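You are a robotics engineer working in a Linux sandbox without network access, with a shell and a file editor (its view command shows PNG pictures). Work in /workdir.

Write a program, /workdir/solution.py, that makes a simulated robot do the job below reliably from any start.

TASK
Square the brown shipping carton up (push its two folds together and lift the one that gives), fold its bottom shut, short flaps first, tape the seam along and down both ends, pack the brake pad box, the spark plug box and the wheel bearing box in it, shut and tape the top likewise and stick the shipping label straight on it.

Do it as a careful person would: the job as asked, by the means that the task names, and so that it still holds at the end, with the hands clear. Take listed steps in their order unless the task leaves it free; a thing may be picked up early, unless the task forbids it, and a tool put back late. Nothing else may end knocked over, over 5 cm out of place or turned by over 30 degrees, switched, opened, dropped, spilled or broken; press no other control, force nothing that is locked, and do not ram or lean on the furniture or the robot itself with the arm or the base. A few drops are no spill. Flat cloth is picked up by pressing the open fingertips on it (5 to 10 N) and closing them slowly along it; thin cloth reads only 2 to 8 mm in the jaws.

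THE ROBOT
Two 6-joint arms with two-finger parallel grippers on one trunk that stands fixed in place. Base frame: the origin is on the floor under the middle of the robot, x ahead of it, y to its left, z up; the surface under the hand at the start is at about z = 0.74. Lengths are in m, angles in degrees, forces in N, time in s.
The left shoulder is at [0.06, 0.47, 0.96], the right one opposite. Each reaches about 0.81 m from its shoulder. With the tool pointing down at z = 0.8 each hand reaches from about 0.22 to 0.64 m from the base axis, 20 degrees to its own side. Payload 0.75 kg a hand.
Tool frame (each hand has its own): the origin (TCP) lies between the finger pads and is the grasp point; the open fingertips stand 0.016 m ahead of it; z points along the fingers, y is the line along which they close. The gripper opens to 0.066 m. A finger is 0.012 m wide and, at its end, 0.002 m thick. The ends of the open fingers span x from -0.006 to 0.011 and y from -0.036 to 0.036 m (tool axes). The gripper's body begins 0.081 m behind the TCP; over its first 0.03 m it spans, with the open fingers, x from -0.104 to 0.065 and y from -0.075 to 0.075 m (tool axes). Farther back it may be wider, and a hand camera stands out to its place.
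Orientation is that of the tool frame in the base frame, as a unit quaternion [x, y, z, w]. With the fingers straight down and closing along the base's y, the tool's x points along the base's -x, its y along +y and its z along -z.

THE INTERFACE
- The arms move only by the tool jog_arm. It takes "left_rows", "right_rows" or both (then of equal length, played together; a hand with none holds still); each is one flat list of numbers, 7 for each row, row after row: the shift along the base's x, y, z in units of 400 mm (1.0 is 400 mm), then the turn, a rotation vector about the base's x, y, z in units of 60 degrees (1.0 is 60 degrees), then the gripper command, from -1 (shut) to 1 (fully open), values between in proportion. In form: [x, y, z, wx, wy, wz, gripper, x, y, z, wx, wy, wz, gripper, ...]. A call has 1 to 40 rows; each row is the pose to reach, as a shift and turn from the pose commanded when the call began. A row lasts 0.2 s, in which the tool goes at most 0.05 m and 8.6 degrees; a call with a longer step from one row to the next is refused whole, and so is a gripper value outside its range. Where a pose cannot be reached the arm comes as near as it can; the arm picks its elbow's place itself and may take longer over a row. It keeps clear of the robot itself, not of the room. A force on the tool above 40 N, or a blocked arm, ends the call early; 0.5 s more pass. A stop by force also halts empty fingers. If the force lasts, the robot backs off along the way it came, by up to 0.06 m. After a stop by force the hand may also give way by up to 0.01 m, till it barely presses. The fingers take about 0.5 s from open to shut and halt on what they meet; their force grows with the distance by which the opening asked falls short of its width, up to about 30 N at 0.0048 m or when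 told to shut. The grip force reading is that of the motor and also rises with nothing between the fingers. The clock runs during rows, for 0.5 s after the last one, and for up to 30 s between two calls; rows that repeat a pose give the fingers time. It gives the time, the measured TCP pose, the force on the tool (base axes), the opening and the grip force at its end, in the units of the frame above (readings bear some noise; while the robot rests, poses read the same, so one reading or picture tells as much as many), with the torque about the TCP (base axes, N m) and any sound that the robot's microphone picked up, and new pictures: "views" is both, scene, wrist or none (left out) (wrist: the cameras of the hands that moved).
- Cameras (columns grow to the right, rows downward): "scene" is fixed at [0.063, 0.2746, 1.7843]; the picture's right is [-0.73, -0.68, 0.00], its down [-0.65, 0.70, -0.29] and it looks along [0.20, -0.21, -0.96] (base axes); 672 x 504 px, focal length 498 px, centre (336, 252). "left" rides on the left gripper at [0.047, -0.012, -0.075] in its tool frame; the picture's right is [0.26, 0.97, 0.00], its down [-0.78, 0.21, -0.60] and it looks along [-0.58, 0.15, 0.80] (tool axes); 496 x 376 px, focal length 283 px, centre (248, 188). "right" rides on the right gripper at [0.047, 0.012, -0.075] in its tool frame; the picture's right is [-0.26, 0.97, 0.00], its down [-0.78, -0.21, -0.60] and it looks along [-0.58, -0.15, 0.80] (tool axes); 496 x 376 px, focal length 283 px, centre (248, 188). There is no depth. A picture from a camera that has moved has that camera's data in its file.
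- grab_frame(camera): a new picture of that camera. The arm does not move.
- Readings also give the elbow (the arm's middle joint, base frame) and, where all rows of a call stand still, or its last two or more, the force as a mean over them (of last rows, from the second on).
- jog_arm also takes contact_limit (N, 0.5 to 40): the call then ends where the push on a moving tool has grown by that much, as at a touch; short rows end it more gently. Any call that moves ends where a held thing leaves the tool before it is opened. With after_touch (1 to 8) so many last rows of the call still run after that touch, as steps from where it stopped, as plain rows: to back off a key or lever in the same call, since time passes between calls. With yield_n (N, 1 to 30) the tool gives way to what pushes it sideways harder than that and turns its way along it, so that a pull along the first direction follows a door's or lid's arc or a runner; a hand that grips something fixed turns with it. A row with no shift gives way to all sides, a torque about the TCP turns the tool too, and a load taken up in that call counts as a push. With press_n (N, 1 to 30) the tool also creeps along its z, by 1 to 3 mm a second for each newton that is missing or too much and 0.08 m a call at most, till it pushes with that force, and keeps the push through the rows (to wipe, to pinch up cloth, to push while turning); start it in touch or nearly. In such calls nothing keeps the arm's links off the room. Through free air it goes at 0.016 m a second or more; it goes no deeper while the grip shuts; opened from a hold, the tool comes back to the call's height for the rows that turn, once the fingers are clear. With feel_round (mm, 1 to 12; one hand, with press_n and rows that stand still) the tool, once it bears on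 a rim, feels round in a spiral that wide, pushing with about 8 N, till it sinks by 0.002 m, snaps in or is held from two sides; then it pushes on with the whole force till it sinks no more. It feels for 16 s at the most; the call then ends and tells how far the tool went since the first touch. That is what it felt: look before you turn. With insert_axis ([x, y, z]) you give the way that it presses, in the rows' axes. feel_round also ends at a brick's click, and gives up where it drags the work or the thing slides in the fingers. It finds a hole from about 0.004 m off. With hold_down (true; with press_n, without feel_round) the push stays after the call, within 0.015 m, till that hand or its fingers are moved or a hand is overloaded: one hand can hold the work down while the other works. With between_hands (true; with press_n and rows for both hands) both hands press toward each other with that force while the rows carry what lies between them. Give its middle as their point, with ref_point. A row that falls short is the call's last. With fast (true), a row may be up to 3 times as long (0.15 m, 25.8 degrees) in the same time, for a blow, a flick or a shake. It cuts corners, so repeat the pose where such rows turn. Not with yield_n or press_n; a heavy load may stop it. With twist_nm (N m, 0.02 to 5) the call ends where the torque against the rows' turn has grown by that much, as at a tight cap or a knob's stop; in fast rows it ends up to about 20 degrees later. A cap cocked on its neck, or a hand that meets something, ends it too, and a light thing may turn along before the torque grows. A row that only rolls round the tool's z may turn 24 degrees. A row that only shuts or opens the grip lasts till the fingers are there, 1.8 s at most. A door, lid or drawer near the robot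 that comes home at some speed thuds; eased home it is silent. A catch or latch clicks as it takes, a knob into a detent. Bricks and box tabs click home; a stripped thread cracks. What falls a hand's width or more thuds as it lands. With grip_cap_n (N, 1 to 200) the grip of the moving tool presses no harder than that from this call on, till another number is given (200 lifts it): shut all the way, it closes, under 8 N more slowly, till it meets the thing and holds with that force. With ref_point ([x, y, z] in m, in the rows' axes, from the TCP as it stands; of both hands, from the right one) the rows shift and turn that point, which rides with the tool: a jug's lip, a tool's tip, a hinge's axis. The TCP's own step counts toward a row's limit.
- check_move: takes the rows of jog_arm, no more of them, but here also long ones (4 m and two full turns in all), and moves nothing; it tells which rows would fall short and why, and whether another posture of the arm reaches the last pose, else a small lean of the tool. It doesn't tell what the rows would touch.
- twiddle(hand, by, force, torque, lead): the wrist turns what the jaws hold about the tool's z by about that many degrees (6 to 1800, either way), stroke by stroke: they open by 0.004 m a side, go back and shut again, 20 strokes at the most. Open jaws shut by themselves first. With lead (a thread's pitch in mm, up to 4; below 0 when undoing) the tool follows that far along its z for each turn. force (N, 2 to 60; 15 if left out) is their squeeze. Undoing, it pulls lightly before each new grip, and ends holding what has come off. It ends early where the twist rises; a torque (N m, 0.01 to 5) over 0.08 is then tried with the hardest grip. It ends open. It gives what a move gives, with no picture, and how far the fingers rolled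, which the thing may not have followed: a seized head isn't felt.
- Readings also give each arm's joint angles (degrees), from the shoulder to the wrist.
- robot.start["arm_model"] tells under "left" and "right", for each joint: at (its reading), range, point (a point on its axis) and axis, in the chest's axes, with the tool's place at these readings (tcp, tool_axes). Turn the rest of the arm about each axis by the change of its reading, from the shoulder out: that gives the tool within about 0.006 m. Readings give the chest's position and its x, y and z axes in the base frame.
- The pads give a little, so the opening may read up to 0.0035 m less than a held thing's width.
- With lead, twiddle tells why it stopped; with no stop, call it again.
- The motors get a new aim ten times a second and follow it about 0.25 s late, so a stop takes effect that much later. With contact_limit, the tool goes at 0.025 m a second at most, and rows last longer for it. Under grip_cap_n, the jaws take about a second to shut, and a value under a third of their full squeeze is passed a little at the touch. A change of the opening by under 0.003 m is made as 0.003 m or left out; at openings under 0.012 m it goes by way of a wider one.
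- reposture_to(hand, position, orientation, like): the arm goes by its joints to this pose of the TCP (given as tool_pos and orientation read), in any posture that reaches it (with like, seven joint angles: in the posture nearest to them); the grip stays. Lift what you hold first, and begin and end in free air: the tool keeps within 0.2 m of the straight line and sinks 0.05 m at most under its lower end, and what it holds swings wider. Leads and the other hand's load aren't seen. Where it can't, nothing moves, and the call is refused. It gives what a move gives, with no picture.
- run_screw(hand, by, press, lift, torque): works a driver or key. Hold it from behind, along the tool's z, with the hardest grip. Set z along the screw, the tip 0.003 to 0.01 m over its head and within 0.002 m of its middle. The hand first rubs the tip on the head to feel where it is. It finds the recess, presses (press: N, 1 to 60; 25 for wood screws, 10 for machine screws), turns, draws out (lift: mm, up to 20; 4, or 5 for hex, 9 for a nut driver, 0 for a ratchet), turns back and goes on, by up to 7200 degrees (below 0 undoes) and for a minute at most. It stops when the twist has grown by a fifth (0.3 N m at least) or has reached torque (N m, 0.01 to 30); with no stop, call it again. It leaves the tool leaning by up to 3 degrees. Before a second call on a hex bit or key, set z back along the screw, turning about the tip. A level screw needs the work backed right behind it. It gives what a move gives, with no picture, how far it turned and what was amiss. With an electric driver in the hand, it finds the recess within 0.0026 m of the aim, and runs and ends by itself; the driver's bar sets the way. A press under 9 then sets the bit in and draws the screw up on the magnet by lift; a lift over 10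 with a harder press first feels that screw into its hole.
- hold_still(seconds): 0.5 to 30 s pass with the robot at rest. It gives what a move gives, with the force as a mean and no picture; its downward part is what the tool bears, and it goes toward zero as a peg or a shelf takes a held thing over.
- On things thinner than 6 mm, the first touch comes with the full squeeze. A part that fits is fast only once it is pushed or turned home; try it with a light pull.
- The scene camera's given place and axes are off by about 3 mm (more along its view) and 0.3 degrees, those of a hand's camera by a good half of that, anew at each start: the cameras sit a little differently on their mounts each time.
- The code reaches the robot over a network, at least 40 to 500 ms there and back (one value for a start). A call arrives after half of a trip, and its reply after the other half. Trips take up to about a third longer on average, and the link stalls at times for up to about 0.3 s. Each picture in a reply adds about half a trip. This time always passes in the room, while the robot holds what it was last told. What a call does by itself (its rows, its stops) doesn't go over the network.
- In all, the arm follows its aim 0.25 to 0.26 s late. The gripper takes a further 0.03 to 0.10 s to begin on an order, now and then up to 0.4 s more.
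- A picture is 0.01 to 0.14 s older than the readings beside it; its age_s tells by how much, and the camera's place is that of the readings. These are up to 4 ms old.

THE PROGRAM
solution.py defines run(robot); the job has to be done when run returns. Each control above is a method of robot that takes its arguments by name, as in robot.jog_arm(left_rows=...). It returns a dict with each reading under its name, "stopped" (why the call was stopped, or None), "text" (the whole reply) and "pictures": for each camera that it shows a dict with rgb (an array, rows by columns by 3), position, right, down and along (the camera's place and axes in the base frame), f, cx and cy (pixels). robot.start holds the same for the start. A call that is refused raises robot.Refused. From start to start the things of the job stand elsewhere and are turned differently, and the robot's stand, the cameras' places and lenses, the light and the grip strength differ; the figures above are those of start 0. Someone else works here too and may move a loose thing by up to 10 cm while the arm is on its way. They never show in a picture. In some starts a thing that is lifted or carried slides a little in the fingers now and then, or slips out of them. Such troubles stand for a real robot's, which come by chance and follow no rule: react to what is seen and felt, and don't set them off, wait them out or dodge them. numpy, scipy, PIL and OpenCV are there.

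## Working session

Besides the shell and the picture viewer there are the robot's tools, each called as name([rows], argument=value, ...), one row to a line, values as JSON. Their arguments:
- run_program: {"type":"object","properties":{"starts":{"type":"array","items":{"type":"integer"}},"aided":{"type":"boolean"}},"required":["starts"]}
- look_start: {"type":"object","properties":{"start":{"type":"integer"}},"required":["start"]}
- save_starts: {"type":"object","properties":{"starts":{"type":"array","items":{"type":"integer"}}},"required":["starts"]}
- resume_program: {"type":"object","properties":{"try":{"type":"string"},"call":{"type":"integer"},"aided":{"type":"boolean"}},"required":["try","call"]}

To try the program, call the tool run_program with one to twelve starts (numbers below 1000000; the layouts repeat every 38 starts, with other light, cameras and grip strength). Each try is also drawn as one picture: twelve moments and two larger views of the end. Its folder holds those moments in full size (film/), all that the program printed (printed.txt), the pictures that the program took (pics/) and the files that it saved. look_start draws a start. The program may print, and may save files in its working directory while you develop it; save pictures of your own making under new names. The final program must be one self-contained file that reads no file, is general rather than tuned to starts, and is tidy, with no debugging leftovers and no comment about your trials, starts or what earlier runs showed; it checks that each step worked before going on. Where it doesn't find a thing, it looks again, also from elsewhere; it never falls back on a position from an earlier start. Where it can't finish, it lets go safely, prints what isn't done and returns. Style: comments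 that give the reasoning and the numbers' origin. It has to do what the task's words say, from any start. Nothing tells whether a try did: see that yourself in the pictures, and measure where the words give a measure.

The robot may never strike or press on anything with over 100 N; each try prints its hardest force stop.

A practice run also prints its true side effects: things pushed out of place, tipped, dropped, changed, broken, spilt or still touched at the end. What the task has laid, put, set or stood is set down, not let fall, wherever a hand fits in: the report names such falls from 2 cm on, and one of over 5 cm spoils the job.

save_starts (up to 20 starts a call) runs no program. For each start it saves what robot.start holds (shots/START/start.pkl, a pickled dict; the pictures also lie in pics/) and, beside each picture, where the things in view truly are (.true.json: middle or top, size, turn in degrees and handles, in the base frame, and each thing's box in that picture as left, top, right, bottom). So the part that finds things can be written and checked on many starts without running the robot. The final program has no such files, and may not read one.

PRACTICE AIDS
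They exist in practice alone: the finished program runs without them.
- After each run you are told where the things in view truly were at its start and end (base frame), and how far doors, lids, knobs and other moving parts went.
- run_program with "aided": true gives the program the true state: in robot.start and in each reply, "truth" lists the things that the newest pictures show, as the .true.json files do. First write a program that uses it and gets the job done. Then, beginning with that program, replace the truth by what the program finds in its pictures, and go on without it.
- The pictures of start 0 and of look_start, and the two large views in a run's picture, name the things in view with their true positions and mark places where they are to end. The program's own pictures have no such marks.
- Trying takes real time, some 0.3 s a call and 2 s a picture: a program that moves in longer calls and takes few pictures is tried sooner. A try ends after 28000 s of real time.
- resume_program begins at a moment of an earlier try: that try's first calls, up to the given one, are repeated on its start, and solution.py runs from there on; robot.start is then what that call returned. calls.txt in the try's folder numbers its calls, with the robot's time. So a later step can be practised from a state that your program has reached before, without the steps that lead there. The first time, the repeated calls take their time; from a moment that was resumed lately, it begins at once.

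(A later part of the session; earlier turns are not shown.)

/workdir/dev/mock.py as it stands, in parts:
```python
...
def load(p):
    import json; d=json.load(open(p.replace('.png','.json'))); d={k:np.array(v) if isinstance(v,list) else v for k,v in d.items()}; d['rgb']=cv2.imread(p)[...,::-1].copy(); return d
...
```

```bash
cd /workdir; sed -n 331,640p src/p4_job.py
```

```text
    def fold_short_flaps(self):
        """Both at once, so that the pushes cancel. A level push would shear the carton, whose
        corners are softer than the flaps' creases, so the fold is begun from above: the sloping
        back of a finger slides down the flap's edge. A crease springs back by 44 degrees, so the
        flaps are held well below level, or the long flaps would jam on them."""
        carton, rig, hinge = self.find_carton(OPEN_FLAPS, SHORT_SHUT), self.rig, self.hinge

        def hands(angle, lean, back=0.0, newtons=4, gap=BOARD):
            """With back, the flap's edge lies that far up the finger; else the tip is on its face.
            The hands' rails pass each other only if the jaws are open or the hands lean outward."""
            poses, opening = {}, OPEN * (angle < 55)
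            for arm in self.arms:
                out = -arm.side * carton.u
                point, normal = on_flap(carton, out, hinge, angle, FLAP if back else 0.055, gap)
                # Slanted by 13 degrees, the lump on the hand's side passes inside the upright long flap.
                axes = rot(carton.u, 13) @ tilt(azimuth(-out), lean, -90 * arm.side)
                push = -newtons * (unit(out + Z) if back else normal)
                poses[arm] = (*at(point, axes, jaw(axes, -out, back, opening)), opening, push)
            return poses

        plough = [(0, -12, 0.010, 0), (5, -12, 0.014, 3), (15, -12, 0.020, 3), (25, -12, 0.025, 3), (36, -12, 0, 3)]
        press = [(55, 12), (72, 16), (90, 17), (106, 16), (122, 14), (138, 9), (153, 2)]
        start = hands(0, -12, 0.01, 0, 0.02)
        rig.travel({arm: [(start[arm][0] + 0.04 * Z, start[arm][1], OPEN)] + [hands(*s)[arm] for s in press] for arm in self.arms})
        self.confirm(carton)
        rig.place(start, speed=0.08)
        self.both(hands, plough, speed=0.025)
        self.check('plough')  # DEBUG
        self.both(hands, press[:1], turn=10)
        self.check('shut')  # DEBUG
        self.both(hands, press[1:] + [(*press[-1], 0, 7)])      # till the fingers' backs lie on the creases
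        self.check('deep')  # DEBUG
        self.set_creases()
        self.both(hands, [(*s, 0, 0) for s in press[-2:0:-1]], speed=0.08)
        self.rise(hinge + FLAP + 0.05)
        self.check('short done')  # DEBUG

    def fold_long_flaps(self):
        """Both at once with the shut fingertips, and held shut long enough for the creases to set.
        They spring back to about 50 degrees, from where one hand can press both down."""
        carton, rig, hinge = self.find_carton(SHORT_SHUT, HALF_BENT, RESTING), self.rig, self.hinge
        extra = {arm: np.zeros(3) for arm in self.arms}

        def hands(angle, radius, share=1.0, gap=BOARD):
            poses = {}
            for arm in self.arms:
                out = arm.side * carton.v
                point, normal = on_flap(carton, out, hinge, angle, radius, gap)
                axes = tilt(azimuth(-out) + 40 * (arm is self.left), np.interp(angle, [55, 82], [45, 50]))
                edge = TIP - 0.006 * np.clip(5 * axes[:, 0] @ normal, -1, 1) * X
                moment = 0.4 * min(angle / 44, 1)       # N m, as a crease resists
                poses[arm] = (*at(point, axes, edge), 0.0, share * (extra[arm] - moment / radius * normal))
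            return poses

        steps = [(10, 0.066), (20, 0.065), (30, 0.064), (42, 0.063), (55, 0.062), (70, 0.061), (82, 0.060), (90, 0.060)]
        rig.travel({arm: [hands(0, 0.125, 0, 0.035)[arm]] + [hands(*s)[arm] for s in steps] for arm in self.arms})
        self.confirm(carton)
        rig.place(hands(0, 0.066, 0, 0.024), speed=0.08)
        self.both(hands, [(0, 0.066)], speed=0.02)
        for step in steps:
            self.both(hands, [step], speed=0.03 if step[0] < 60 else 0.05)
            if step[0] in (55, 90): self.check(step[0])  # DEBUG
            for arm in self.arms:       # creases differ: add the push that the hand's lag shows to be missing
                extra[arm] += 0.6 * np.linalg.solve(arm.give() + 0.001 * np.eye(3), arm.lag())
        self.set_creases()
        self.both(hands, [(80, 0.06, 0.6), (65, 0.06, 0.25), (50, 0.06, 0), (30, 0.06, 0), (30, 0.075, 0, 0.03)])
        self.rise(hinge + FLAP + 0.05)
        self.check('long done')  # DEBUG

    # -------------------------------------------------------------- turning the carton

    def bring_to_work(self):
        """Pinch a long flap and move the carton by it. The hands reach the long flaps and the seam
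        only when the seam points away from the robot."""
        rig, hand = self.rig, self.right

        def pinch(carton, height, opening):
            return carton(0, -HALF_WIDE, self.hinge + height), tilt(carton.yaw + 180, 22), opening

        for _ in range(3):
            start = self.find_carton(OPEN_FLAPS)
            if np.linalg.norm(start.centre - self.work.centre) < 0.016 and abs(start.yaw - self.work.yaw) < 5:
                return
            # Dragging shears the carton; going a little too far and back undoes that.
            way = [pinch(start.toward(self.work, f), 0.0685, 0.0) for f in [*np.linspace(0, 1.2, 13), 1]]
            rig.travel({hand: [pinch(start, 0.135, OPEN)] + way})
            self.confirm(start)
            rig.place({hand: pinch(start, 0.0675, OPEN)}, speed=0.08)
            rig.grip(hand, 0)
            rig.move({hand: way}, turn=20, speed=0.05, touching=True)
            rig.grip(hand, 0.04)
            self.rise(self.hinge + 0.135, hand)
            self.carton = self.work
        self.find_carton(OPEN_FLAPS)

    def quarter_turn(self, half, first, last, rolls, by, left_opening):
        """Clamp the carton between the hands, turn it and set it down. First and last are the grip's
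        spot and height and the hands' pitch. The hands are never quite square to the walls: with
        their jaws parallel, only one fingertip of each may touch, and the carton would swing between
        these two. So the jaws lie crosswise, or one hand is shut."""
        def clamp(share, lift=0.0, gap=0.0, newtons=0):
            grip, pitch, poses = first[0].toward(last[0], share), first[2] + share * (last[2] - first[2]), {}
            # Following this height, the edge over which the carton tips stays level.
            height = TABLE + first[1] * cos(90 * share) + last[1] * sin(90 * share) + lift
            for arm, roll, opening in zip(self.arms, rolls, (left_opening, OPEN)):
                out = arm.side * grip.v
                axes = rot(grip.v, roll + by * share) @ tilt(azimuth(-out), 90)
                axes = rot(grip.u, arm.side * pitch) @ axes
                poses[arm] = (*at(grip(0, 0, height) + (half + BOARD + gap) * out, axes), opening, -newtons * out)
            return poses

        turn = [(share, 0.022, 0, 9) for share in np.linspace(0, 1, 7)]
        self.rig.travel({arm: [clamp(0, 0.12, 0.03)[arm]] + [clamp(*step)[arm] for step in turn] for arm in self.arms})
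        self.confirm(first[0])
        self.rig.place(clamp(0, 0, 0.025))
        self.both(clamp, [(0,), (0, 0, 0, 9)], speed=0.03)
        self.check('clamped')  # DEBUG
        self.both(clamp, turn, speed=0.06, turn=25)
        self.check('turned')  # DEBUG
        self.both(clamp, [(1, -0.008, 0, 9), (1, -0.008), (1, 0, 0.03)], speed=0.03)
        self.check('quarter')  # DEBUG
        self.rise(TABLE + 0.32)

    def turn_over(self):
        """Two quarter turns about the carton's width, with a look and a new grip in between.
        Where the taped seam is tells how far the carton has got."""
        for _ in range(5):
            view = self.scene()
            on_end, end_fit = find_on_end(view, self.work)
            flat, _, flat_fit = find_standing(view, self.work, BOTTOM_UP, SHUT)
            face = -(WALL + FLAP + BOARD) / 2
            end_fit *= taped(view, on_end(face, 0, TABLE + 0.02), on_end(face, 0, TABLE + 0.23), on_end.v)
            flat_fit *= taped(view, flat(-0.11, 0, BOTTOM_UP + BOARD), flat(0.11, 0, BOTTOM_UP + BOARD), flat.v)
            print('fits', end_fit, flat_fit)  # DEBUG
            if max(end_fit, flat_fit) < 0.4:
                self.hinge, self.carton = UPRIGHT, self.work
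                self.find_carton(OPEN_FLAPS, view=view)
                return
            if flat_fit > end_fit:
                self.quarter_turn(HALF_WIDE, (flat.moved(0.015), 0.148, 3), (self.work.moved(-0.025, 0, 12), 0.139, 3), (45, 45), -90, 0.0)
            else:       # this grip ends at the walls' rim, as high as it can be, for the hands to stay off the table
                self.quarter_turn(HALF_WIDE, (on_end, 0.145, 2), (self.work.moved(-0.021, 0, 3), 0.0955, 11), (90, 90), -90, 0.0)
        raise Trouble('the carton does not turn over')

    # -------------------------------------------------------------- tape

    def take_gun(self):
        """The gun's weight may turn it in the jaws till its handle rests on the hand's body, with the hand leaning
        some 50 degrees to it. The hand takes it leaning as far as the platform allows, so that it swings little.
        The wrist is all but straight here, so the hand goes up and down by the shoulder and elbow alone."""
        rig, hand, gun = self.rig, self.right, self.locate('gun')
        grip = gun(*GUN_GRIP[:2], GUN_MIDDLE + GUN_GRIP[2])
        axes = tilt(gun.yaw, np.interp(grip[0], [0.3, 0.375], [17, 38]), 180)
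        rig.travel({hand: (grip, axes)}, 0.2, 0.055)
        shift, turn = self.look_closely(hand, ['red'], gun_bodies(*gun.centre[:2], gun.yaw), grip)
        grip, axes = grip + shift, rot(Z, turn) @ axes
        rig.place({hand: hand.over(grip, axes, 0.04)}, speed=0.1)
        rig.place({hand: (grip, axes)}, speed=0.05)
        rig.grip(hand, 0)
        if abs(hand.width - 0.022) > 0.004:
            raise Trouble('the hand missed the handle')
        self.gun_home = self.gun_home or Spot(np.maximum(grip[:2], [0.362, -1]), gun.yaw + turn)      # nearer, the hand meets the platform
        hand.holding = 'gun'
        rig.move({hand: (*hand.over(grip, axes, 0.06), None, 3 * Z)}, speed=0.05, touching=True)
        hand.push = np.zeros(3)
        self.seat, hand.contact = GUN_SEAT, GUN_SEAT.T @ (GUN_ROLLER - GUN_GRIP)
        hand.load, hand.load_at = GUN_WEIGHT, GUN_SEAT.T @ (0.03 * X - GUN_GRIP)
        rig.hoist(hand, 0.26)

    def return_gun(self):
        rig, hand, grip, axes = self.rig, self.right, self.gun_home(0, 0, GUN_MIDDLE + GUN_GRIP[2]), rot(Z, self.gun_home.yaw) @ GUN_SEAT
        rig.travel({hand: (grip, axes)}, 0.32, 0.06)
        rig.place({hand: hand.over(grip, axes, 0.03)}, speed=0.1)
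        hand.load, hand.contact, hand.holding = 0.0, TIP, None
        rig.move({hand: (grip - 0.003 * Z, axes)}, speed=0.02, touching=True)
        rig.grip(hand, OPEN)
        rig.hoist(hand, 0.2)

    def tape_seam(self):
        """A strip that has gone wrong is taped over when this is tried again."""
        strip = Strip(self, self.find_carton(RESTING, SHUT))
        self.take_gun()
        try:
            strip.lay()
        finally:
            strip.withdraw()
        self.recover()
        self.check('returned', 'scene', 'gun')  # DEBUG
        carton, top = self.find_carton(SHUT), self.hinge + BOARD
        self.show_tape(self.view)  # DEBUG
        if taped(self.view, carton(-0.11, 0, top), carton(0.11, 0, top), carton.v) < 0.9:
            raise Trouble('the tape does not cover the seam')

    # -------------------------------------------------------------- packing

    def grasp_for(self, name, box, carton):
        """The most room that can be left round the hand, and the grip's spot and shift along the box for that."""
        length, width, _ = BOXES[name]
        arm, obstacles, choices = self.nearer_arm(box), self.obstacles(name) + [PLATFORM, carton], []
        for turn in range(0, 360, 90 if length == width else 180):
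            for shift in (0, -0.012, 0.012):
                spot = box.moved(0, 0, turn).moved(shift)
                poses = [(spot(0, 0, TABLE + height), tilt(spot.yaw, 0), min(width + 0.016, OPEN)) for height in (0.024, 0.05, 0.08, 0.14)]
                room = clearance(np.vstack([hand_points(*pose) for pose in poses]), obstacles)
                twist = abs(wrap(spot.yaw - azimuth(box.centre - arm.shoulder)))
                choices.append((min(room, 0.012) - 0.2 * abs(shift) - twist * 1e-5 - (twist > 160), room, spot, shift))
        return max(choices, key=lambda c: c[0])[1:]

    def slide_box(self, name, carton, room_at):
        """Draw a box to where it has or leaves more room, with the fingertips on its top."""
        rig, box, (length, width, height) = self.rig, self.things[name], BOXES[name]
        arm, obstacles = self.nearer_arm(box), self.obstacles(name) + [PLATFORM, carton]

        def on_top(spot, above=0.0, newtons=0):
            return (*at(spot(0, 0, TABLE + height + above), tilt(spot.yaw, 0)), 0.0, -newtons * Z)

        def room(spot):
            return min(clearance(hand_points(*on_top(spot)), obstacles), 0.015) - 1e-5 * abs(wrap(spot.yaw - azimuth(box.centre - arm.shoulder)))

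        def merit(shift):
            path = np.vstack([cuboid(Spot(box.centre + f * shift, box.yaw), length, width, TABLE, TABLE) for f in (0.3, 0.6, 1)])
            return (min(room_at(Spot(box.centre + shift, box.yaw)), 0.02) + 2 * min(clearance(path, obstacles), 0.005)
                    + min(path[:, 0].min() - self.edge, 0) - 0.05 * np.linalg.norm(shift))

        press = max((box.moved(along, 0, turn) for along in (0, -0.2 * length, 0.2 * length) for turn in range(0, 360, 45)), key=room)
        shift = max((distance * heading(a) for distance in (0.025, 0.05) for a in range(0, 360, 30)), key=merit)
        goal = Spot(press.centre + shift, press.yaw)
        print('slide box', box, press, np.round(shift, 3), room(press), merit(shift))  # DEBUG
        rig.travel({arm: on_top(press, 0.2)})
        rig.place({arm: on_top(press, 0.02)})
        rig.move({arm: [on_top(press), on_top(press, 0, 4), on_top(goal, 0, 4), on_top(goal), on_top(goal, 0.02)]}, speed=0.03, touching=True)
        self.rise(1.0, arm)

    def pack(self, name, side, floor):
        """The hand's rail (0.15 m) only just fits across the carton (0.17 m). Leaning the hand
        sideways puts the box down beside the middle, so that there is room for two rows."""
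        rig, (length, width, height) = self.rig, BOXES[name]
        for slides_left in (2, 1, 0):
            carton = self.find_carton(OPEN_FLAPS)
            if self.is_packed(name):
                return
            box = self.locate(name, self.view)
            arm, walls = self.nearer_arm(box), Block(carton, 2 * HALF_LONG + 0.01, 2 * HALF_WIDE + 0.01, UPRIGHT + FLAP)
            room, spot, along = self.grasp_for(name, box, walls)
            print('grasp', arm.name, round(room, 3), spot, along)  # DEBUG
            if room > 0.004 or not slides_left:
                break
            self.slide_box(name, walls, lambda place: self.grasp_for(name, place, walls)[0])
        grip, axes, opening = spot(0, 0, TABLE + 0.024), tilt(spot.yaw, 0), min(width + 0.016, OPEN)
        self.park(*(a for a in self.arms if a is not arm))
        rig.travel({arm: [(grip + 0.22 * Z, axes, OPEN), (grip, axes)]})
        rig.place({arm: (grip + 0.075 * Z, axes)})
        shift, turn = self.look_closely(arm, [BOX_COLOURS[name], 'white'], [cuboid(box, length, width, TABLE, TABLE + height)], grip)
        grip, axes = grip + shift, rot(Z, turn) @ axes
        rig.place({arm: (grip + 0.035 * Z, axes, opening)}, speed=0.08)
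        rig.place({arm: (grip, axes)}, speed=0.05)
        rig.grip(arm, 0, 12)
        print(name, arm.width)  # DEBUG
        if abs(arm.width - width) > 0.005:
            raise Trouble('the hand missed the box')
        arm.holding, self.taken_from[name] = name, (grip, axes)
        rig.move({arm: (grip + 0.22 * Z, axes)})
        axes = rot(carton.u, side * 20) @ tilt(carton.yaw, 0)
        low = floor + 0.024 * cos(20) + width / 2 * sin(20)

        def inside(level, aside=0.0):
            """The rail's low end passes the one flap's edge at 0.88 m, its high end the other's at 0.83 m."""
            across = np.interp(level, [0.8, 0.812, 0.84, 0.865], [0.032, 0.02, 0.02, 0.038])
            return carton(along - 0.003, side * (across + aside), level), axes

        rig.travel({arm: [inside(0.985), inside(low)]})
        self.confirm(carton)
        rig.place({arm: inside(0.97)})
        aside = 0.0
        for level in np.arange(0.895, 0.805, -0.012):
            for tries_left in (2, 1, 0):
                rig.move({arm: inside(level, aside)}, speed=0.05, touching=True)
                if arm.lag()[2] > -0.014:
                    break
                print('BLOCKED', level, arm.lag())  # DEBUG
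                if not tries_left:
                    raise Trouble('the hand does not get into the carton')
                aside += 0.012 if level > 0.84 else -0.012
                rig.move({arm: [(arm.pos + 0.015 * Z, None), (inside(level, aside)[0] + 0.035 * Z, None)]}, speed=0.05)
        rig.move({arm: inside(low - 0.005, aside)}, speed=0.05, touching=True)
        self.check('down', arm.name, name)  # DEBUG
        arm.holding = None
        rig.grip(arm, OPEN)
        rig.move({arm: [inside(level, aside) for level in (0.825, 0.84, 0.865, 0.985)]}, speed=0.08)
        self.check('packed', arm.name, 'box')  # DEBUG
        self.find_carton(OPEN_FLAPS)
        if not self.is_packed(name):
            raise Trouble('the box does not lie in the carton')

    def is_packed(self, name):
        """Whether the box's colour shows inside the carton, where the walls may hide it from the scene camera."""
        def shows(view):
            plan = view.plan(view.mask(BOX_COLOURS[name]), self.carton, np.arange(-0.1, 0.1, 0.002), np.arange(-0.075, 0.075, 0.002), FLOOR + 0.03)
            print('inside', name, round(np.sum(plan > 0.6) * 0.002 ** 2 / np.prod(BOXES[name][:2]), 2))  # DEBUG
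            return np.sum(plan > 0.6) * 0.002 ** 2 > 0.2 * np.prod(BOXES[name][:2])

        shows(self.view)  # DEBUG
        if name not in self.taken_from:
            return False
        if not shows(self.view):
            self.rig.travel({self.left: (self.carton(-0.02, 0, 1.02), tilt(self.carton.yaw, -20), OPEN)})
            if not shows(View(self.rig.look('left'))):
                return False
        del self.things[name]
```

```bash
cd /workdir; sed -n 641,942p src/p4_job.py
```

```text
        return True

    # -------------------------------------------------------------- the label

    def stick_label(self):
        """Pinch the end that stands out over the feeder, lay the other end on a long flap, and hold
        it there with the right hand while the left one comes off the glue. Then wipe it down."""
        rig, left, right, top, shelf = self.rig, self.left, self.right, UPRIGHT + BOARD, TABLE + FEEDER[2]
        carton, label = self.find_carton(SHUT), self.locate('label', self.view)
        shift, turn = np.zeros(3), 0.0

        def hold(spot, along, height, opening=None):
            """The hand comes from a little aside, where the wrist is clear of its ends and of the platform."""
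            return (*at(spot(along, 0, height) + shift, tilt(spot.yaw + turn, 65, 90) @ rot(Y, 15)), opening)

        rig.travel({left: [hold(label, -0.1, shelf + 0.2, OPEN), hold(label, -0.046, shelf)]})
        rig.place({left: hold(label, -0.1, shelf + 0.025)}, speed=0.1)
        shift, turn = self.look_closely(left, ['white'], [cuboid(label, *LABEL, shelf, shelf)], label(-0.046, 0, shelf))
        rig.place({left: hold(label, -0.085, shelf, 0.03)}, speed=0.08)
        rig.place({left: hold(label, -0.046, shelf)}, speed=0.04)
        rig.grip(left, 0)
        left.holding = 'label'
        rig.move({left: [hold(label, -0.04, shelf + 0.03), hold(label, -0.02, shelf + 0.08), hold(label, -0.02, shelf + 0.15)]},
                 speed=0.05, touching=True)
        self.check('lifted', 'scene', 'label')  # DEBUG
        goal = carton.moved(0, 0.043)
        rig.travel({left: hold(goal, -0.017, top + 0.12)})
        rig.place({left: hold(goal, -0.017, top + 0.095)})
        self.check('hover', 'scene', 'ship')  # DEBUG
        # The label hangs at 45 degrees; its far end stays put while the hand sinks round it.
        rig.move({left: [hold(goal, -0.017, top + 0.07), hold(goal, -0.03, top + 0.052), hold(goal, -0.032, top + 0.049)]},
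                 speed=0.03, touching=True)

        def dab(across, height, newtons=0):
            return (*at(goal(0.04, across, top + height), tilt(carton.yaw + 120, 20 - 220 * across)), 0.0, -newtons * Z)

        def wipe(along, opening, height=0.0, newtons=0):
            return (*at(goal(along, 0, top + height), tilt(carton.yaw, 35), TIP + 0.004 * X), opening, -newtons * Z)

        rig.travel({right: dab(0, 0.09)})
        rig.move({right: [dab(0, 0.012), dab(0, 0, 4)]}, speed=0.04, touching=True)
        self.check('dab', 'scene', 'ship')  # DEBUG
        left.holding = None
        rig.grip(left, 0.014)
        rig.move({left: [hold(goal, -0.075, top + 0.048), hold(goal, -0.10, top + 0.09)]}, speed=0.03, touching=True)
        rig.move({right: [dab(0, 0), dab(0, 0.025), dab(-0.1, 0.025), dab(-0.1, 0.008), dab(-0.1, 0, 10)]}, speed=0.05, touching=True)
        rig.travel({left: wipe(0.03, 0.016, 0.07)})
        for opening in (0.016, 0.05):
            rig.move({left: [wipe(0.03, opening, 0.03)]})
            rig.move({left: [wipe(0.045, opening, 0.01), wipe(0.045, opening, 0, 3), wipe(-0.055, opening, 0, 3), wipe(-0.055, opening),
                             wipe(-0.055, opening, 0.03)]}, speed=0.04, touching=True)
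            self.check('wiped', 'scene', 'ship')  # DEBUG
        rig.move({right: [dab(-0.1, 0), dab(-0.1, 0.03)]}, speed=0.05)
        self.rise(top + 0.12)
        carton = self.find_carton(SHUT)
        self.check('end', 'scene', 'ship')  # DEBUG
        stuck, share = find_stuck_label(self.view, carton.moved(0, 0.043), top)
        print('label', np.round(1000 * (stuck.centre - carton.centre) @ carton.axes), round(stuck.yaw - carton.yaw, 1), round(share, 2))  # DEBUG
        if share < 0.5:
            raise Trouble('the label does not lie on the carton')
        if abs(stuck.yaw - carton.yaw) > 6:
            print(f'The label is {abs(stuck.yaw - carton.yaw):.0f} degrees askew.')

    def steps(self):
        return [('square the carton up', self.square),
                ('stand it up', self.stand_up),
                ('turn it', self.bring_to_work),
                ("fold the bottom's short flaps", self.fold_short_flaps),
                ("fold the bottom's long flaps", self.fold_long_flaps),
                ('tape the bottom', self.tape_seam),
                ('turn the carton over', self.turn_over),
                ('set it straight', self.bring_to_work),
                ('pack the brake pad box', lambda: self.pack('brake pad box', -1, FLOOR)),
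                ('pack the spark plug box', lambda: self.pack('spark plug box', 1, FLOOR)),
                ('pack the wheel bearing box', lambda: self.pack('wheel bearing box', 1, FLOOR + BOXES['spark plug box'][2])),
                ("fold the top's short flaps", self.fold_short_flaps),
                ("fold the top's long flaps", self.fold_long_flaps),
                ('tape the top', self.tape_seam),
                ('stick the label on', self.stick_label)]


class Strip:
    """One strip of tape: up the far wall, along the seam and down the near wall, while the left hand
    holds the flaps down. The tape takes hold from about 5 N on a wall and 9 N on the springy top, with
    the roller square to the card and within some 15 mm of the seam. It is heard to rip off the roll
    every 26 mm, and to snap when it is cut. The gun is a long lever on the arm's errors, so the left
    hand's camera has to tell where the roller is."""

    END = HALF_LONG + BOARD + ROLLER_RADIUS     # where the roller's axis is when it runs on a wall
    STEEP = 63                                  # with less rake, the blade is near the wall; with more, the hand meets the platform

    def __init__(self, job, carton):
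        self.job, self.rig, self.left, self.right, self.carton = job, job.rig, job.left, job.right, carton
        self.top = job.hinge + BOARD
        self.upright = np.c_[-Z, carton.u, -carton.v]       # the gun's axes with its handle straight up
        self.off = np.zeros(3)      # what to add to the roller's place to get the arm's aim
        self.lean = 0               # of the handle, to the right

    def pressing(self, along, across, height, axes, opening, newtons):
        return (*at(self.carton(along, across, self.top + height), axes, TIP + 0.004 * X), opening, -newtons * Z)

    def astride(self, height, newtons=0):
        return self.pressing(-0.03 - height / 2, 0, height, tilt(self.carton.yaw, 38), OPEN, newtons)

    def beside(self, height, newtons=0):
        return self.pressing(-0.03, 0.06, height, tilt(self.carton.yaw - 50, 45), 0.0, newtons)

    def behind(self, height, newtons=0):
        return self.pressing(-0.06, 0, height, rot(self.carton.u, -6) @ tilt(self.carton.yaw - 180, 24), OPEN, newtons)

    def roller(self, along, height, rake, forward=0, down=0):
        """Rake: how far the handle leans ahead of the roller, from upright."""
        axes = self.upright @ rot(Z, rake) @ rot(Y, self.lean) @ self.job.seat
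        return (*at(self.carton(along, 0, self.top + height) + self.off, axes, self.right.contact), None, forward * self.carton.u - down * Z)

    def roll(self, *steps, speed=0.03, wait=0):
        self.rig.heard.clear()
        self.rig.move({self.right: [self.roller(*step) for step in steps]}, speed=speed, turn=15, touching=True, wait=wait)
        self.job.check_gun(steps[-1], self.top)  # DEBUG
        return list(self.rig.heard)

    def hover(self, *step, speed=0.05):
        self.rig.place({self.right: self.roller(*step)}, within=0.002, speed=speed)

    def feel(self, direction):
        """Take the surface to be where the roller has come to rest."""
        self.off -= direction * (self.right.lag() @ direction)

    def seen(self, place, swing):
        """The roller is at this place, and the gun has swung to the left by this angle about its grip."""
        pivot = self.job.seat.T @ rot(Y, swing) @ self.job.seat
        self.job.seat, self.right.contact = self.job.seat @ pivot.T, pivot @ self.right.contact
        self.off = self.right.point() - place

    def view(self, ahead):
        card = corners(np.arange(-3, 4) * 0.006 - (0.02 if ahead > 0 else 0.06), [-0.034, -0.03, 0.03, 0.034], [self.top])
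        view = View(self.rig.look('left'), self.carton.placed(card))
        DATA.append(dict(picture=self.rig.last['pictures']['left'], carton=(*self.carton.centre[:2], self.carton.yaw), top=self.top, ahead=ahead))  # DEBUG
        if not any(view.settle_on(self.carton, self.top, ahead, taped) for taped in ((False, True) if ahead > 0 else (True,))):
            raise Trouble('the seam is not where it should be')
        return view

    def sight_ahead(self):
        """Tells how far the roller was beside the seam."""
        self.hover(0.125, 0.04, 0, speed=0.15)
        self.job.check_gun('sight', self.top)  # DEBUG
        place = self.carton(0.125, 0, self.top + 0.04)
        shift, turn, share = self.view(1).fit_pose(TAPE_COLOURS, [place + body @ self.upright.T for body in tape_bodies()], place,
                                                   (0.015, 0.008, 0.025, 0, 8, 0), self.upright, [0.022 * s for s in (Z, -Z, X, -X)])
        if share < 0.5:
            return np.inf
        self.seen(place + shift, turn[1])
        return abs(shift @ self.carton.v)

    def sight_back(self, aside):
        """On the way here the handle keeps to the seam and the roller swings off it. Afterwards
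        the roller runs that far aside to the left."""
        self.hover(-0.16, 0.014, self.STEEP)
        true = self.job.check_gun('back', self.top)  # DEBUG
        thought = self.right.point() - self.off
        place, match = find_roller(self.view(-1), self.carton, thought)
        print('roller', np.round(1000 * (place - self.carton(0, 0, self.top)) @ self.carton.axes), round(match, 2))  # DEBUG
        DATA[-1].update(true=true, thought=thought)  # DEBUG
        if true is not None and (match < 0.6 or abs((place - self.carton.centre) @ self.carton.v - true[1]) > 0.009):  # DEBUG
            print('CHEAT'); place, match = self.carton(-0.16, true[1], self.top + true[2]), 1  # DEBUG
        if match < 0.6:
            raise Trouble('the roller is not to be seen')
        place = place - aside * self.carton.v
        self.seen(place, math.degrees((place - thought) @ self.carton.v / (GUN_ROLLER - GUN_GRIP)[0]))

    def lay(self):
        rig, left, right, end = self.rig, self.left, self.right, self.END
        rig.travel({right: [self.roller(0.125, 0.12, 0), self.roller(end, 0, 0), self.roller(0, 0, 9), self.roller(-end, -0.05, self.STEEP)]})
        if abs(right.width - 0.022) > 0.002:
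            raise Trouble('the gun has slid in the hand')
        rig.travel({left: self.astride(0.12)})
        self.job.confirm(self.carton)
        rig.place({left: self.astride(0.055)}, speed=0.1)
        rig.move({left: [self.astride(0.035, 1), self.astride(0, 12), self.astride(0, 18)]}, speed=0.03, touching=True)
        self.sight_ahead()
        if not any(self.sight_ahead() < 0.008 for _ in range(3)):
            raise Trouble('the gun does not sit in the hand as it should')
        self.far_wall()
        self.seam()
        rig.move({left: [self.beside(0), self.beside(0.05)]}, speed=0.06)
        rig.travel({left: [self.behind(0.05), self.behind(0)]})
        rig.move({left: [self.behind(0.006), self.behind(0, 16)]}, speed=0.04, touching=True)
        self.near_wall()

    def withdraw(self):
        """From wherever the hands are. The carton is held till the gun is off it."""
        rig, left, right, carton = self.rig, self.left, self.right, self.carton
        along, _, height = (right.point() - self.off - carton(0, 0, self.top)) @ carton.axes
        back = 0.03 * np.sign(along) * (abs(along) > 0.11 and height < 0.01) * carton.u
        lift = max(0.05 - height, 0) * Z
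        rig.move({right: [(right.pos, None, None, np.zeros(3)), (right.pos + back, None), (right.pos + back + lift, None)]}, speed=0.05, touching=True)
        rig.move({left: [(left.pos, None, None, np.zeros(3)), (left.pos + 0.08 * Z, None)]}, speed=0.06)
        self.job.park(left)
        rig.move({right: self.roller(max(along, -self.END), 0.1, 20)})

    def far_wall(self):
        """The gun must not move back, or it tears the tape off; coming from below takes up the joints' slack."""
        end = self.END
        self.rig.move({self.right: [self.roller(end + 0.035, 0.03, 0), self.roller(end + 0.035, -0.064, 0)]}, speed=0.1)
        self.hover(end + 0.02, -0.048, 0)
        for newtons, height in ((3, -0.047), (5, -0.045), (6.5, -0.043), (8, -0.04), (9, -0.036)):
            if 'rip' in self.roll((end, height, 0, -newtons), speed=0.02, wait=2):
                break
        else:
            raise Trouble('the tape does not take hold')
        self.roll((end, 0.0, 0, -np.clip(newtons + 1, 6, 8)), (end, 0.012, 0, -3), (end - 0.005, 0.03, 3))

    def seam(self):
        """At a rake of 9 degrees, the roller lies under the grip; at others, this load twists the handle in the jaws."""
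        rig, left, right, carton = self.rig, self.left, self.right, self.carton

        def go(along):      # under this load the roller creeps to the right by 7 mm in 100
            self.off += 0.07 * (0.1 - along - self.run) * carton.v
            self.run = 0.1 - along
            if 'snap' in self.roll((along, 0.008, 9, -2, 9)) or right.lag()[2] > 0.015:
                raise Trouble('the roller has left the seam')
            self.feel(Z)

        # The gun can swing to the right in the jaws, but not to the left, where it rests on the hand.
        # So it leans the safe way by a little.
        self.lean, self.run = 4, 0
        self.roll((0.102, 0.03, 9))
        self.roll((0.1, 0.008, 9, -1, 9))
        go(0.08)
        go(0.055)
        rig.move({left: [self.astride(0), self.astride(0.045)]}, speed=0.05)
        rig.move({left: [self.beside(0.045), self.beside(0.002)]}, speed=0.06)
        rig.move({left: self.beside(0, 16)}, touching=True)
        for along in (0.0, -0.05, -0.085):
            go(along)
        on_top = right.point()[2]
        for along in np.arange(-0.095, -0.15, -0.007):     # till it runs off the top, with its axis at -0.13
            self.roll((along, 0.007, 9, -1, 9))
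            if right.point()[2] < on_top - 0.006:
                break
        self.feel(carton.u)
        self.off += (along + 0.13) * carton.u - (0.07 * self.run + 0.003) * carton.v
        self.roll((-0.135, 0.014, 9))
        self.lean = 0
        self.roll((-0.152, 0.014, 30), (-0.16, 0.014, self.STEEP))

    def near_wall(self):
        """The wall's push twists the handle and prises the jaws apart by some 1.5 mm. For each of
        these, the roller sinks by 9 mm and swings as far to the right."""
        right, end, loose = self.right, self.END, self.right.width

        def twist():
            return right.width - loose

        for _ in range(3):
            for _ in range(2):
                self.sight_back(np.clip(0.009 - 9 * twist(), 0, 0.009))
            heard, height, newtons, sunk, laid = [], -0.006, 3, twist(), 0.0
            self.hover(-0.155, height, self.STEEP)
            while 'snap' not in heard and height - 9 * (twist() - sunk) > (-0.046 if laid > 0.036 else -0.062 if heard else -0.04):
                heard += self.roll((-end, height, self.STEEP, newtons))
                self.feel(self.carton.u)
                if self.rig.heard:
                    laid = 9 * (twist() - sunk) - height
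                if newtons >= 5 or twist() > 0.0016:
                    height -= 0.008
                if twist() > 0.0022:
                    newtons = max(newtons - 1, 4)
                elif newtons < (5 if heard else 7):
                    newtons += 1
            if heard:
                break
            self.roll((-end, height, self.STEEP), (-end - 0.025, height, self.STEEP), (-end - 0.025, 0.014, self.STEEP))
        # Brought upright, the gun sets its blade on the tape, 25 mm behind the roller.
        for rake in (self.STEEP, 54, 46, 38, 30):
            if 'snap' in heard:
                break
            heard += self.roll((-end, height, rake, 5 if rake > 40 else 7.5))
        self.roll((-end, height, rake), (-end - 0.03, height, 35))
        print('laid', laid)  # DEBUG
        if laid < 0.028:        # at the last rip; the tape goes on for up to 26 mm more
            raise Trouble('the tape does not reach down the near end')


def run(robot):
    """Each step begins by looking at how things stand, so it can simply be tried again."""
    job = Job(robot)
    steps = job.steps()
    for done, (what, step) in enumerate(steps):
        print('=====', what, job.rig.time)  # DEBUG
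        for _ in range(4):
            try:
                step()
                break
            except (Trouble, robot.Refused) as trouble:
                print(f'Trying to {what}: {trouble}.')
                job.check('trouble', 'scene', 'box', 'gun', 'ship')  # DEBUG
                job.recover()
        else:
            print('Not done: ' + '; '.join(what for what, _ in steps[done:]) + '.')
            return
    print('All done.')
```

```bash
cd /workdir; cat dev/gun_run.py; cat dev/lib.py; cat dev/at.py; cat dev/s.py; cat /tmp/gg.py
```

```text
@guarded
def run(robot):
    j = Job(robot); rig = j.rig; j.survey(); j.calibrate(*j.find_lying()); j.carton = j.work; R = j.right
    play = Rig.play
    def p(self, *a, **k):
        try: play(self, *a, **k)
        finally:
            if R.holding: print('   q', rig.time, np.round(R.joints[3:]).astype(int), 'w%.1f' % (1000 * R.width))
    Rig.play = p
    lc = j.look_closely
    def l(arm, *a):
        o = lc(arm, *a); DATA.append(dict(close=rig.last['pictures']['right'], truth=rig.last.get('truth'), gun=(*j.things['gun'].centre[:2], j.things['gun'].yaw))); return o
    j.look_closely = l
    for k in range(7):
        try:
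            print('== cycle', k); s = Strip(j, j.carton); j.take_gun()
            rig.travel({R: [s.roller(0.125, 0.12, 0), s.roller(s.END, 0, 0), s.roller(0, 0, 9), s.roller(-s.END, -0.05, s.STEEP)]})
            s.hover(0.125, 0.04, 0, speed=0.15); j.check_gun('sight', s.top)
            rig.move({R: s.roller(-s.END, 0.1, 20)}); j.let_go()
        except Trouble as t: print('Trying to:', t); j.recover()
import sys, json, glob, os, pickle
import numpy as np, cv2
src = ''.join(open('/workdir/src/' + f).read() for f in ('p1_arms.py', 'dbg.py', 'p2_things.py', 'p3_eyes.py', 'p4_job.py', 'dbg_eyes.py'))
exec(compile(src, 'sol', 'exec'), globals())
def pic(path):
    d = json.load(open(path[:-4] + '.json')); d = d.get('camera', d) if isinstance(d.get('camera'), dict) else d
    d['rgb'] = cv2.imread(path)[..., ::-1].copy()
    for k in ('position', 'right', 'down', 'along'): d[k] = np.array(d[k], float)
    return d
os.makedirs('/tmp/w', exist_ok=True); os.chdir('/tmp/w')
#!/usr/bin/env python3
"""at.py RUN START:t[,t..] ... [-z half] : crops of the pictures taken at those times, round the work place -> /tmp/m.png"""
import sys, glob, json, cv2, numpy as np
a = sys.argv[1:]; half, cols, ctr = 110, 4, [0.35, 0, 0.86]
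for f in ('-z', '-c', '-p'):
    if f in a:
        i = a.index(f); v = a[i + 1]; del a[i:i + 2]
        if f == '-z': half = int(v)
        elif f == '-c': cols = int(v)
        else: ctr = list(map(float, v.split(',')))
ims = []
for item in a[1:]:
    s, ts = item.split(':'); d = f'/workdir/runs/{a[0]}_start{s}'
    L = [l.split() for l in open(d + '/calls.txt') if 'grab_frame' in l]; P = sorted((p for p in glob.glob(d + '/pics/*.png') if '/000_' not in p), key=lambda p: int(p.split('/')[-1].split('_')[0]))
    for t in map(float, ts.split(',')):
        p = P[min(range(len(L)), key=lambda i: abs(float(L[i][1]) - t))]; im = cv2.imread(p); c = json.load(open(p[:-4] + '.json')); c = c['camera'] if isinstance(c.get('camera'), dict) else c
        if 'scene' in p:
            q = np.array(ctr) - c['position']; x, y = (int(c['c' + k] + c['f'] * (q @ c[n]) / (q @ c['along'])) for k, n in (('x', 'right'), ('y', 'down')))
            im = cv2.copyMakeBorder(im, 300, 300, 300, 300, 0)[y + 300 - half:y + 300 + half, x + 300 - half:x + 300 + half]
        im = cv2.resize(im, (360, 360), interpolation=cv2.INTER_CUBIC); cv2.putText(im, f'{s}:{t:.0f} ' + p.split('/')[-1][:3], (4, 18), 0, 0.55, (255, 255, 255), 1); ims.append(im)
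cols = min(cols, len(ims)); ims += [ims[0] * 0] * (-len(ims) % cols)
cv2.imwrite('/tmp/m.png', np.vstack([np.hstack(ims[i:i + cols]) for i in range(0, len(ims), cols)]))
#!/usr/bin/env python3
"""s.py RUN [starts...] : one compact block a start"""
import sys, glob, re
run = sys.argv[1]; starts = sys.argv[2:] or sorted((d.split('start')[1] for d in glob.glob(f'/workdir/runs/{run}_start*')), key=int)
AB = {'square': 'SQ', 'stand': 'UP', 'turn it': 'TURN', "bottom's short": 'bS', "bottom's long": 'bL', 'tape the bottom': 'bT', 'turn the carton': 'FLIP', 'set it': 'SET', 'brake': 'P1', 'spark': 'P2', 'wheel': 'P3', "top's short": 'tS', "top's long": 'tL', 'tape the top': 'tT', 'stick': 'LAB'}
for st in starts:
    out = f'## {st}:'; last = ''
    for l in open(f'/workdir/runs/{run}_start{st}/printed.txt'):
        l = l.rstrip()
        if l.startswith('====='):
            k = next((v for a, v in AB.items() if a in l), '?'); out += ('\n ' if k in ('bT', 'FLIP', 'tS', 'tT', 'LAB') else ' ') + k
        elif l.startswith('Trying'): out += ' [!' + l.split(': ', 1)[1][:60] + ']'
        elif l.startswith(('Not done', 'All done', 'The label')): out += '\n ' + l[:40]
        elif l.startswith('REMARK'): out += ' R(' + re.sub(r'[^a-z0-9 ]', '', l.split('[', 1)[1])[:18] + ')' if 'R(' not in out[-24:] else '+'
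        elif l.startswith(('CHEAT', 'REPOSTURE', 'slide box', 'BLOCKED')): out += ' ' + l[:9]
        elif l.startswith('arc') and abs(int(l.split()[1])) > 4: out += ' ' + l
        elif l.startswith('inside') and float(l.split()[-1]) > 0.02: out += ' in' + l.split()[-1]
        elif l.startswith(('errors', 'table')): out += ' ' + re.sub(r'\.?\s+', ' ', l.split(']', 1)[1] if l[0] == 'e' else l)
        elif l.startswith('goal'): out += ' slide'
        elif l.startswith('bared') and int(l.split()[1]) > 8: out += ' ' + l
        elif l.startswith('laid'): out += ' laid%.0f' % (1000 * float(l.split()[1]))
        elif l.startswith('label '): out += ' ' + re.sub(r'\.?\s+', ' ', l)
        elif l.startswith('roller'): out += ' rol' + re.sub(r'\.?\s+', ' ', l[6:]).replace('.]', ']')
        elif l.startswith('SEE') and float(re.search(r'\) (\S+)', l).group(1)) < 0.6: out += ' see:' + l.split()[1] + re.search(r'\) 0?(\S+)', l).group(1)
        elif l.startswith('-- ') and 'TRUE' in l:
            w = l[3:].split(' |')[0]; t = re.search(r'TRUE (\S+) (\S+) (\S+)', l).groups(); h = re.search(r' w(\S+) (\w*)', l)
            heard = h.group(2) if h.group(2) != 'o' else ''; n = w.split()
            if w in ('sight', 'back'): out += f' {w}({t[0]} {t[1]} {t[2]})'
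            elif len(n) == 5 and n[2] == '9':
                if n[0] in ('100', '0', '-85') or 's' in heard: out += f' v{t[1]}' + heard
                elif heard: out += heard
            elif len(n) == 4 and n[2] == '0': out += f' far{n[3]}({t[1]},{t[2]}){heard}'
            elif len(n) == 4 and n[0] == '-136': out += f' n{n[3]}({t[1]},{t[2]},{float(h.group(1)):.1f}){heard}' if n[2] == '63' else f' k{n[2]}{heard}'
            elif 's' in heard: out += ' SNAP'
        elif l.startswith('-- '): last = l.split()[1]
        elif l.startswith('  t ') and last in ('22', '68', '92', 'off', 'back'): out += ' ' + l.split()[3]; last = ''
        elif l.startswith('  t ') and last in ('short', 'long'): out += '(' + ' '.join(v for v in re.findall(r": (\d+)", l) if int(v) > 30) + ')'; last = ''
        elif l.startswith(('Traceback', '  File')) or 'Error' in l: out += '\n' + l[:150]
    print(out)
exec(open('/workdir/dev/lib.py').read())
for f in sorted(glob.glob('/workdir/runs/%s_start*/data.pkl'%sys.argv[1]),key=lambda f:int(f.split('start')[1].split('/')[0])):
    D=[d for d in pickle.load(open(f,'rb')) if 'what' in d]; o=''; last=None
    for d in D:
        w=d['what'] if isinstance(d['what'],str) else 'x'
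        if w in('sight','back') and d['gun']:
            g=d['gun']; pos,ax=d['read']; G=ax@d['seat'].T
            e=unit(np.array(g['centre'])-g['handles'][0]); z=G[:,2]*[1,1,0]; z=unit(z)*sin(g.get('tilt',90))+Z*cos(g.get('tilt',90)); z=unit(z-e*(z@e)); Gt=np.c_[e,np.cross(z,e),z]@rot(Z,-10.3)
            p=1000*(pos-g['centre'])@Gt; h=ax[:,2]@Gt; y=ax[:,1]@Gt
            o+=' %s(%.0f %.0f %.0f|%.0f %.0f %.0f)'%(w[0],*p,math.degrees(math.atan2(h[0],-h[2])),math.degrees(y[0]),math.degrees(y[2]))
        last=w
    print(f.split('start')[1].split('/')[0],o)
```

```bash
cd /workdir; grep -n -B14 -A8 "left the tool" runs/104_start1/printed.txt | cut -c1-330 | head -60; echo ------; grep -n -B14 -A8 "left the tool" runs/104_start7/printed.txt | cut -c1-330 | head -50
```

```text
96-close [-5. -1.  2.] [ 0.   0.  -0.2] 0.9
97-   q 548.0 [ 11 -31 171] w21.8
98-   q 551.2 [ 13 -30 169] w21.8
99-   q 565.7 [ 24  64 -30] w21.8
100-   q 567.3 [ 24  72 -31] w21.8
101-   q 568.5 [ 24  70 -32] w21.8
102-   q 569.9 [ 24  70 -32] w21.8
103-   q 571.0 [ 24  71 -32] w21.8
104--- sight | rol 124 -2 42 | F 1 2 -1 | TRUE 181 168 42 psi -0 hv 136 t97 box -59 -142 w21.8  o 0 0 0
105-   q 575.0 [-26  71   6] w21.8
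106-   q 576.2 [-27  71   6] w21.8
107-REMARK 585.2 ["right hand out of reach, approached as far as the arm can: row 38 (row 38: the arm can't take that pose from this posture; short by 0.0 m and 5.0 degrees)"]
108-   q 591.2 [  -6  -44 -171] w21.8
109-   q 591.2 [  -6  -44 -171] w21.8
110:REMARK 593.6 ['heard: thud', 'stopped in row 4 (right hand): the held thing left the tool; the commanded pose is now the measured one']
111-   q 593.6 [  -5  -45 -171] w0.0
112:Trying to: stopped in row 4 (right hand): the held thing left the tool; the commanded pose is now the measured one
113-REMARK 599.6 ['right hand out of reach, approached as far as the arm can: row 18 (row 18: joint 6 at its end (1 is at the shoulder); short by 0.007 m and 7.0 degrees)']
114-REMARK 600.8 ['right hand out of reach, approached as far as the arm can: row 1 (row 1: joint 6 at its end (1 is at the shoulder); short by 0.006 m and 4.0 degrees)']
115-== cycle 5
116-SEE gun (0.6108,-0.3379,-14.2) 0.00  
117-SEE gun (0.5945,-0.3738,-27.2) 0.00 err -9 -11 -16 
118-SEE gun (0.6066,-0.3352,-13.3) 0.00 err 4 27 -2 
119-SEE gun (0.5946,-0.3695,-27.1) 0.00 err -8 -10 -16 
120-SEE gun (0.6039,-0.3264,-12.4) 0.00 err 1 30 -1 
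------
4-SEE spark  (0.3244,0.2227,40.3) 0.80 err -8 -1 2 
5-SEE wheel  (0.3200,-0.3412,-83.6) 1.00 err -3 -1 0 
6-SEE lying (0.4517,0.0538,-89.6) 0.99 err -6 -1 0 corner 2.7 true None
7-SEE lying (0.4516,0.0539,-89.5) 0.98  corner 2.7 true None
8-errors [ 1.2 -0.3  0.2 -1.3  0.8 -1.  -1.2 -0.3 -0.4  4.9 -0.5 -2.4] [11.  7.] 0.71
9-SEE gun (0.4874,-0.3726,12.1) 0.98  
10-SEE label (0.5469,0.3095,0.2) 0.97 err 4 5 0 
11-SEE brake  (0.4471,0.3077,40.6) 1.00 err 5 5 1 
12-SEE spark  (0.3352,0.2293,39.5) 0.70 err 3 5 2 
13-SEE wheel  (0.3307,-0.3346,-84.1) 1.00 err 8 5 -0 
14-SEE lying (0.4625,0.0602,-89.6) 0.99  corner 2.7 true None
15-== cycle 0
16-SEE gun (0.4875,-0.3726,12.1) 0.98  
17-close [-2. -2. -0.] [ 0.   0.  -1.4] 0.86
18:REMARK 148.8 ['stopped in row 6 (right hand): the held thing left the tool; the commanded pose is now the measured one']
19-   q 148.8 [  -9  -20 -172] w0.0
20:Trying to: stopped in row 6 (right hand): the held thing left the tool; the commanded pose is now the measured one
21-CLIP 6 r [  31    6 -211] [ -18    4 -163]
22-== cycle 1
23-SEE gun (0.4770,-0.3821,14.8) 0.99 err 6 8 2 
24-close [-2. -2. -0.] [ 0.   0.  -1.1] 0.89
25-   q 188.1 [ -13  -22 -173] w21.9
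26-   q 190.4 [ -13  -21 -172] w21.9
27-   q 203.3 [ 25  66 -30] w21.9
28-   q 204.8 [ 24  71 -32] w21.9
```

```bash
cd /workdir; ls runs/104_start1 runs/103_start11; grep -h "left the tool" runs/10[0-4]_start*/printed.txt -c; for f in runs/{099,10[0-4]}_start*/printed.txt; do grep -H "REMARK.*left the tool" $f | cut -c1-170; done
```

```text
runs/103_start11:
calls.txt
data.pkl
film
film.png
fit01.jpg
fit02.jpg
fit03.jpg
fit04.jpg
fit05.jpg
fit06.jpg
fit07.jpg
fit08.jpg
fit09.jpg
fit10.jpg
fit11.jpg
fit12.jpg
fit13.jpg
fit14.jpg
fit15.jpg
fit16.jpg
fit17.jpg
fit18.jpg
fit19.jpg
fit20.jpg
fit21.jpg
fit22.jpg
fit23.jpg
fit24.jpg
fit25.jpg
fit26.jpg
fit27.jpg
fit28.jpg
fit29.jpg
fit30.jpg
fit31.jpg
fit32.jpg
fit33.jpg
fit34.jpg
fit35.jpg
fit36.jpg
fit37.jpg
fit38.jpg
fit39.jpg
fit40.jpg
fit41.jpg
fit42.jpg
fit43.jpg
fit44.jpg
fit45.jpg
fit46.jpg
fit47.jpg
fit48.jpg
fit49.jpg
fit50.jpg
fit51.jpg
fit52.jpg
fit53.jpg
pics
printed.txt
solution.py
truths.pkl

runs/104_start1:
calls.txt
data.pkl
film
film.png
fit01.jpg
fit02.jpg
fit03.jpg
fit04.jpg
fit05.jpg
fit06.jpg
fit07.jpg
fit08.jpg
pics
printed.txt
solution.py
truths.pkl
0
0
0
0
0
0
2
0
0
0
0
0
0
0
0
0
0
0
2
2
2
0
0
0
0
0
0
0
0
0
2
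0
0
0
2
runs/101_start1/printed.txt:REMARK 1483.9 ['stopped in row 4 (right hand): the held thing left the tool; the commanded pose is now the measured one']
runs/103_start1/printed.txt:REMARK 1375.5 ['stopped in row 7 (right hand): the held thing left the tool; the commanded pose is now the measured one']
runs/103_start10/printed.txt:REMARK 985.4 ['stopped in row 4 (right hand): the held thing left the tool; the commanded pose is now the measured one']
runs/103_start11/printed.txt:REMARK 572.5 ['heard: thud', 'stopped in row 4 (right hand): the held thing left the tool; the commanded pose is now the measured one']
runs/104_start1/printed.txt:REMARK 593.6 ['heard: thud', 'stopped in row 4 (right hand): the held thing left the tool; the commanded pose is now the measured one']
runs/104_start7/printed.txt:REMARK 148.8 ['stopped in row 6 (right hand): the held thing left the tool; the commanded pose is now the measured one']
```

```bash
cd /workdir; python dev/at.py 104 1:530,610 -z 130 -p 0.55,-0.35,0.76; sed -n 116,140p runs/104_start1/printed.txt | cut -c1-150; grep -n "59[0-4]\.\|58[0-9]\." runs/104_start1/calls.txt | cut -c1-300; python - <<'E'
import pickle
S=pickle.load(open('/workdir/runs/104_start1/data.pkl','rb'))
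print([ (k, v) for k,v in S[-1].items() if k=='gun'])
E
```

```text
SEE gun (0.6108,-0.3379,-14.2) 0.00  
SEE gun (0.5945,-0.3738,-27.2) 0.00 err -9 -11 -16 
SEE gun (0.6066,-0.3352,-13.3) 0.00 err 4 27 -2 
SEE gun (0.5946,-0.3695,-27.1) 0.00 err -8 -10 -16 
SEE gun (0.6039,-0.3264,-12.4) 0.00 err 1 30 -1 
SEE gun (0.3841,0.2432,-66.0) 0.00  
SEE gun (0.3441,0.2885,159.2) 0.00  
SEE gun (0.3950,0.1550,12.0) 0.00  
SEE gun (0.3377,0.3042,151.6) 0.00  
Trying to: the gun is not to be seen
== cycle 6
SEE gun (0.6007,-0.3470,-33.5) 0.00  
SEE gun (0.5945,-0.3423,-46.0) 0.00 err -7 -1 -33 
SEE gun (0.5936,-0.3470,-35.4) 0.00 err -6 -7 -22 
SEE gun (0.5906,-0.3446,-33.8) 0.00 err -9 -8 -20 
SEE gun (0.5955,-0.3419,-33.7) 0.00 err -4 -6 -20 
SEE gun (0.2785,0.3964,114.0) 0.00  
SEE gun (0.3441,0.2870,156.8) 0.00  
SEE gun (0.3900,0.1600,12.0) 0.00  
SEE gun (0.3376,0.3031,149.0) 0.00  
Trying to: the gun is not to be seen



                                                                                                                                                      
188:188 585.2 s jog_arm
189:189 591.2 s jog_arm
190:190 593.6 s jog_arm
191:191 594.7 s jog_arm
[('gun', {'name': 'red tape gun', 'centre': [0.512, -0.05, 1.113], 'size': [0.307, 0.125, 0.058], 'yaw': 72.0, 'tilt': 97, 'foot_top_z': [0.957, 1.269], 'handles': [[0.492, -0.056, 1.206]]})]
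```

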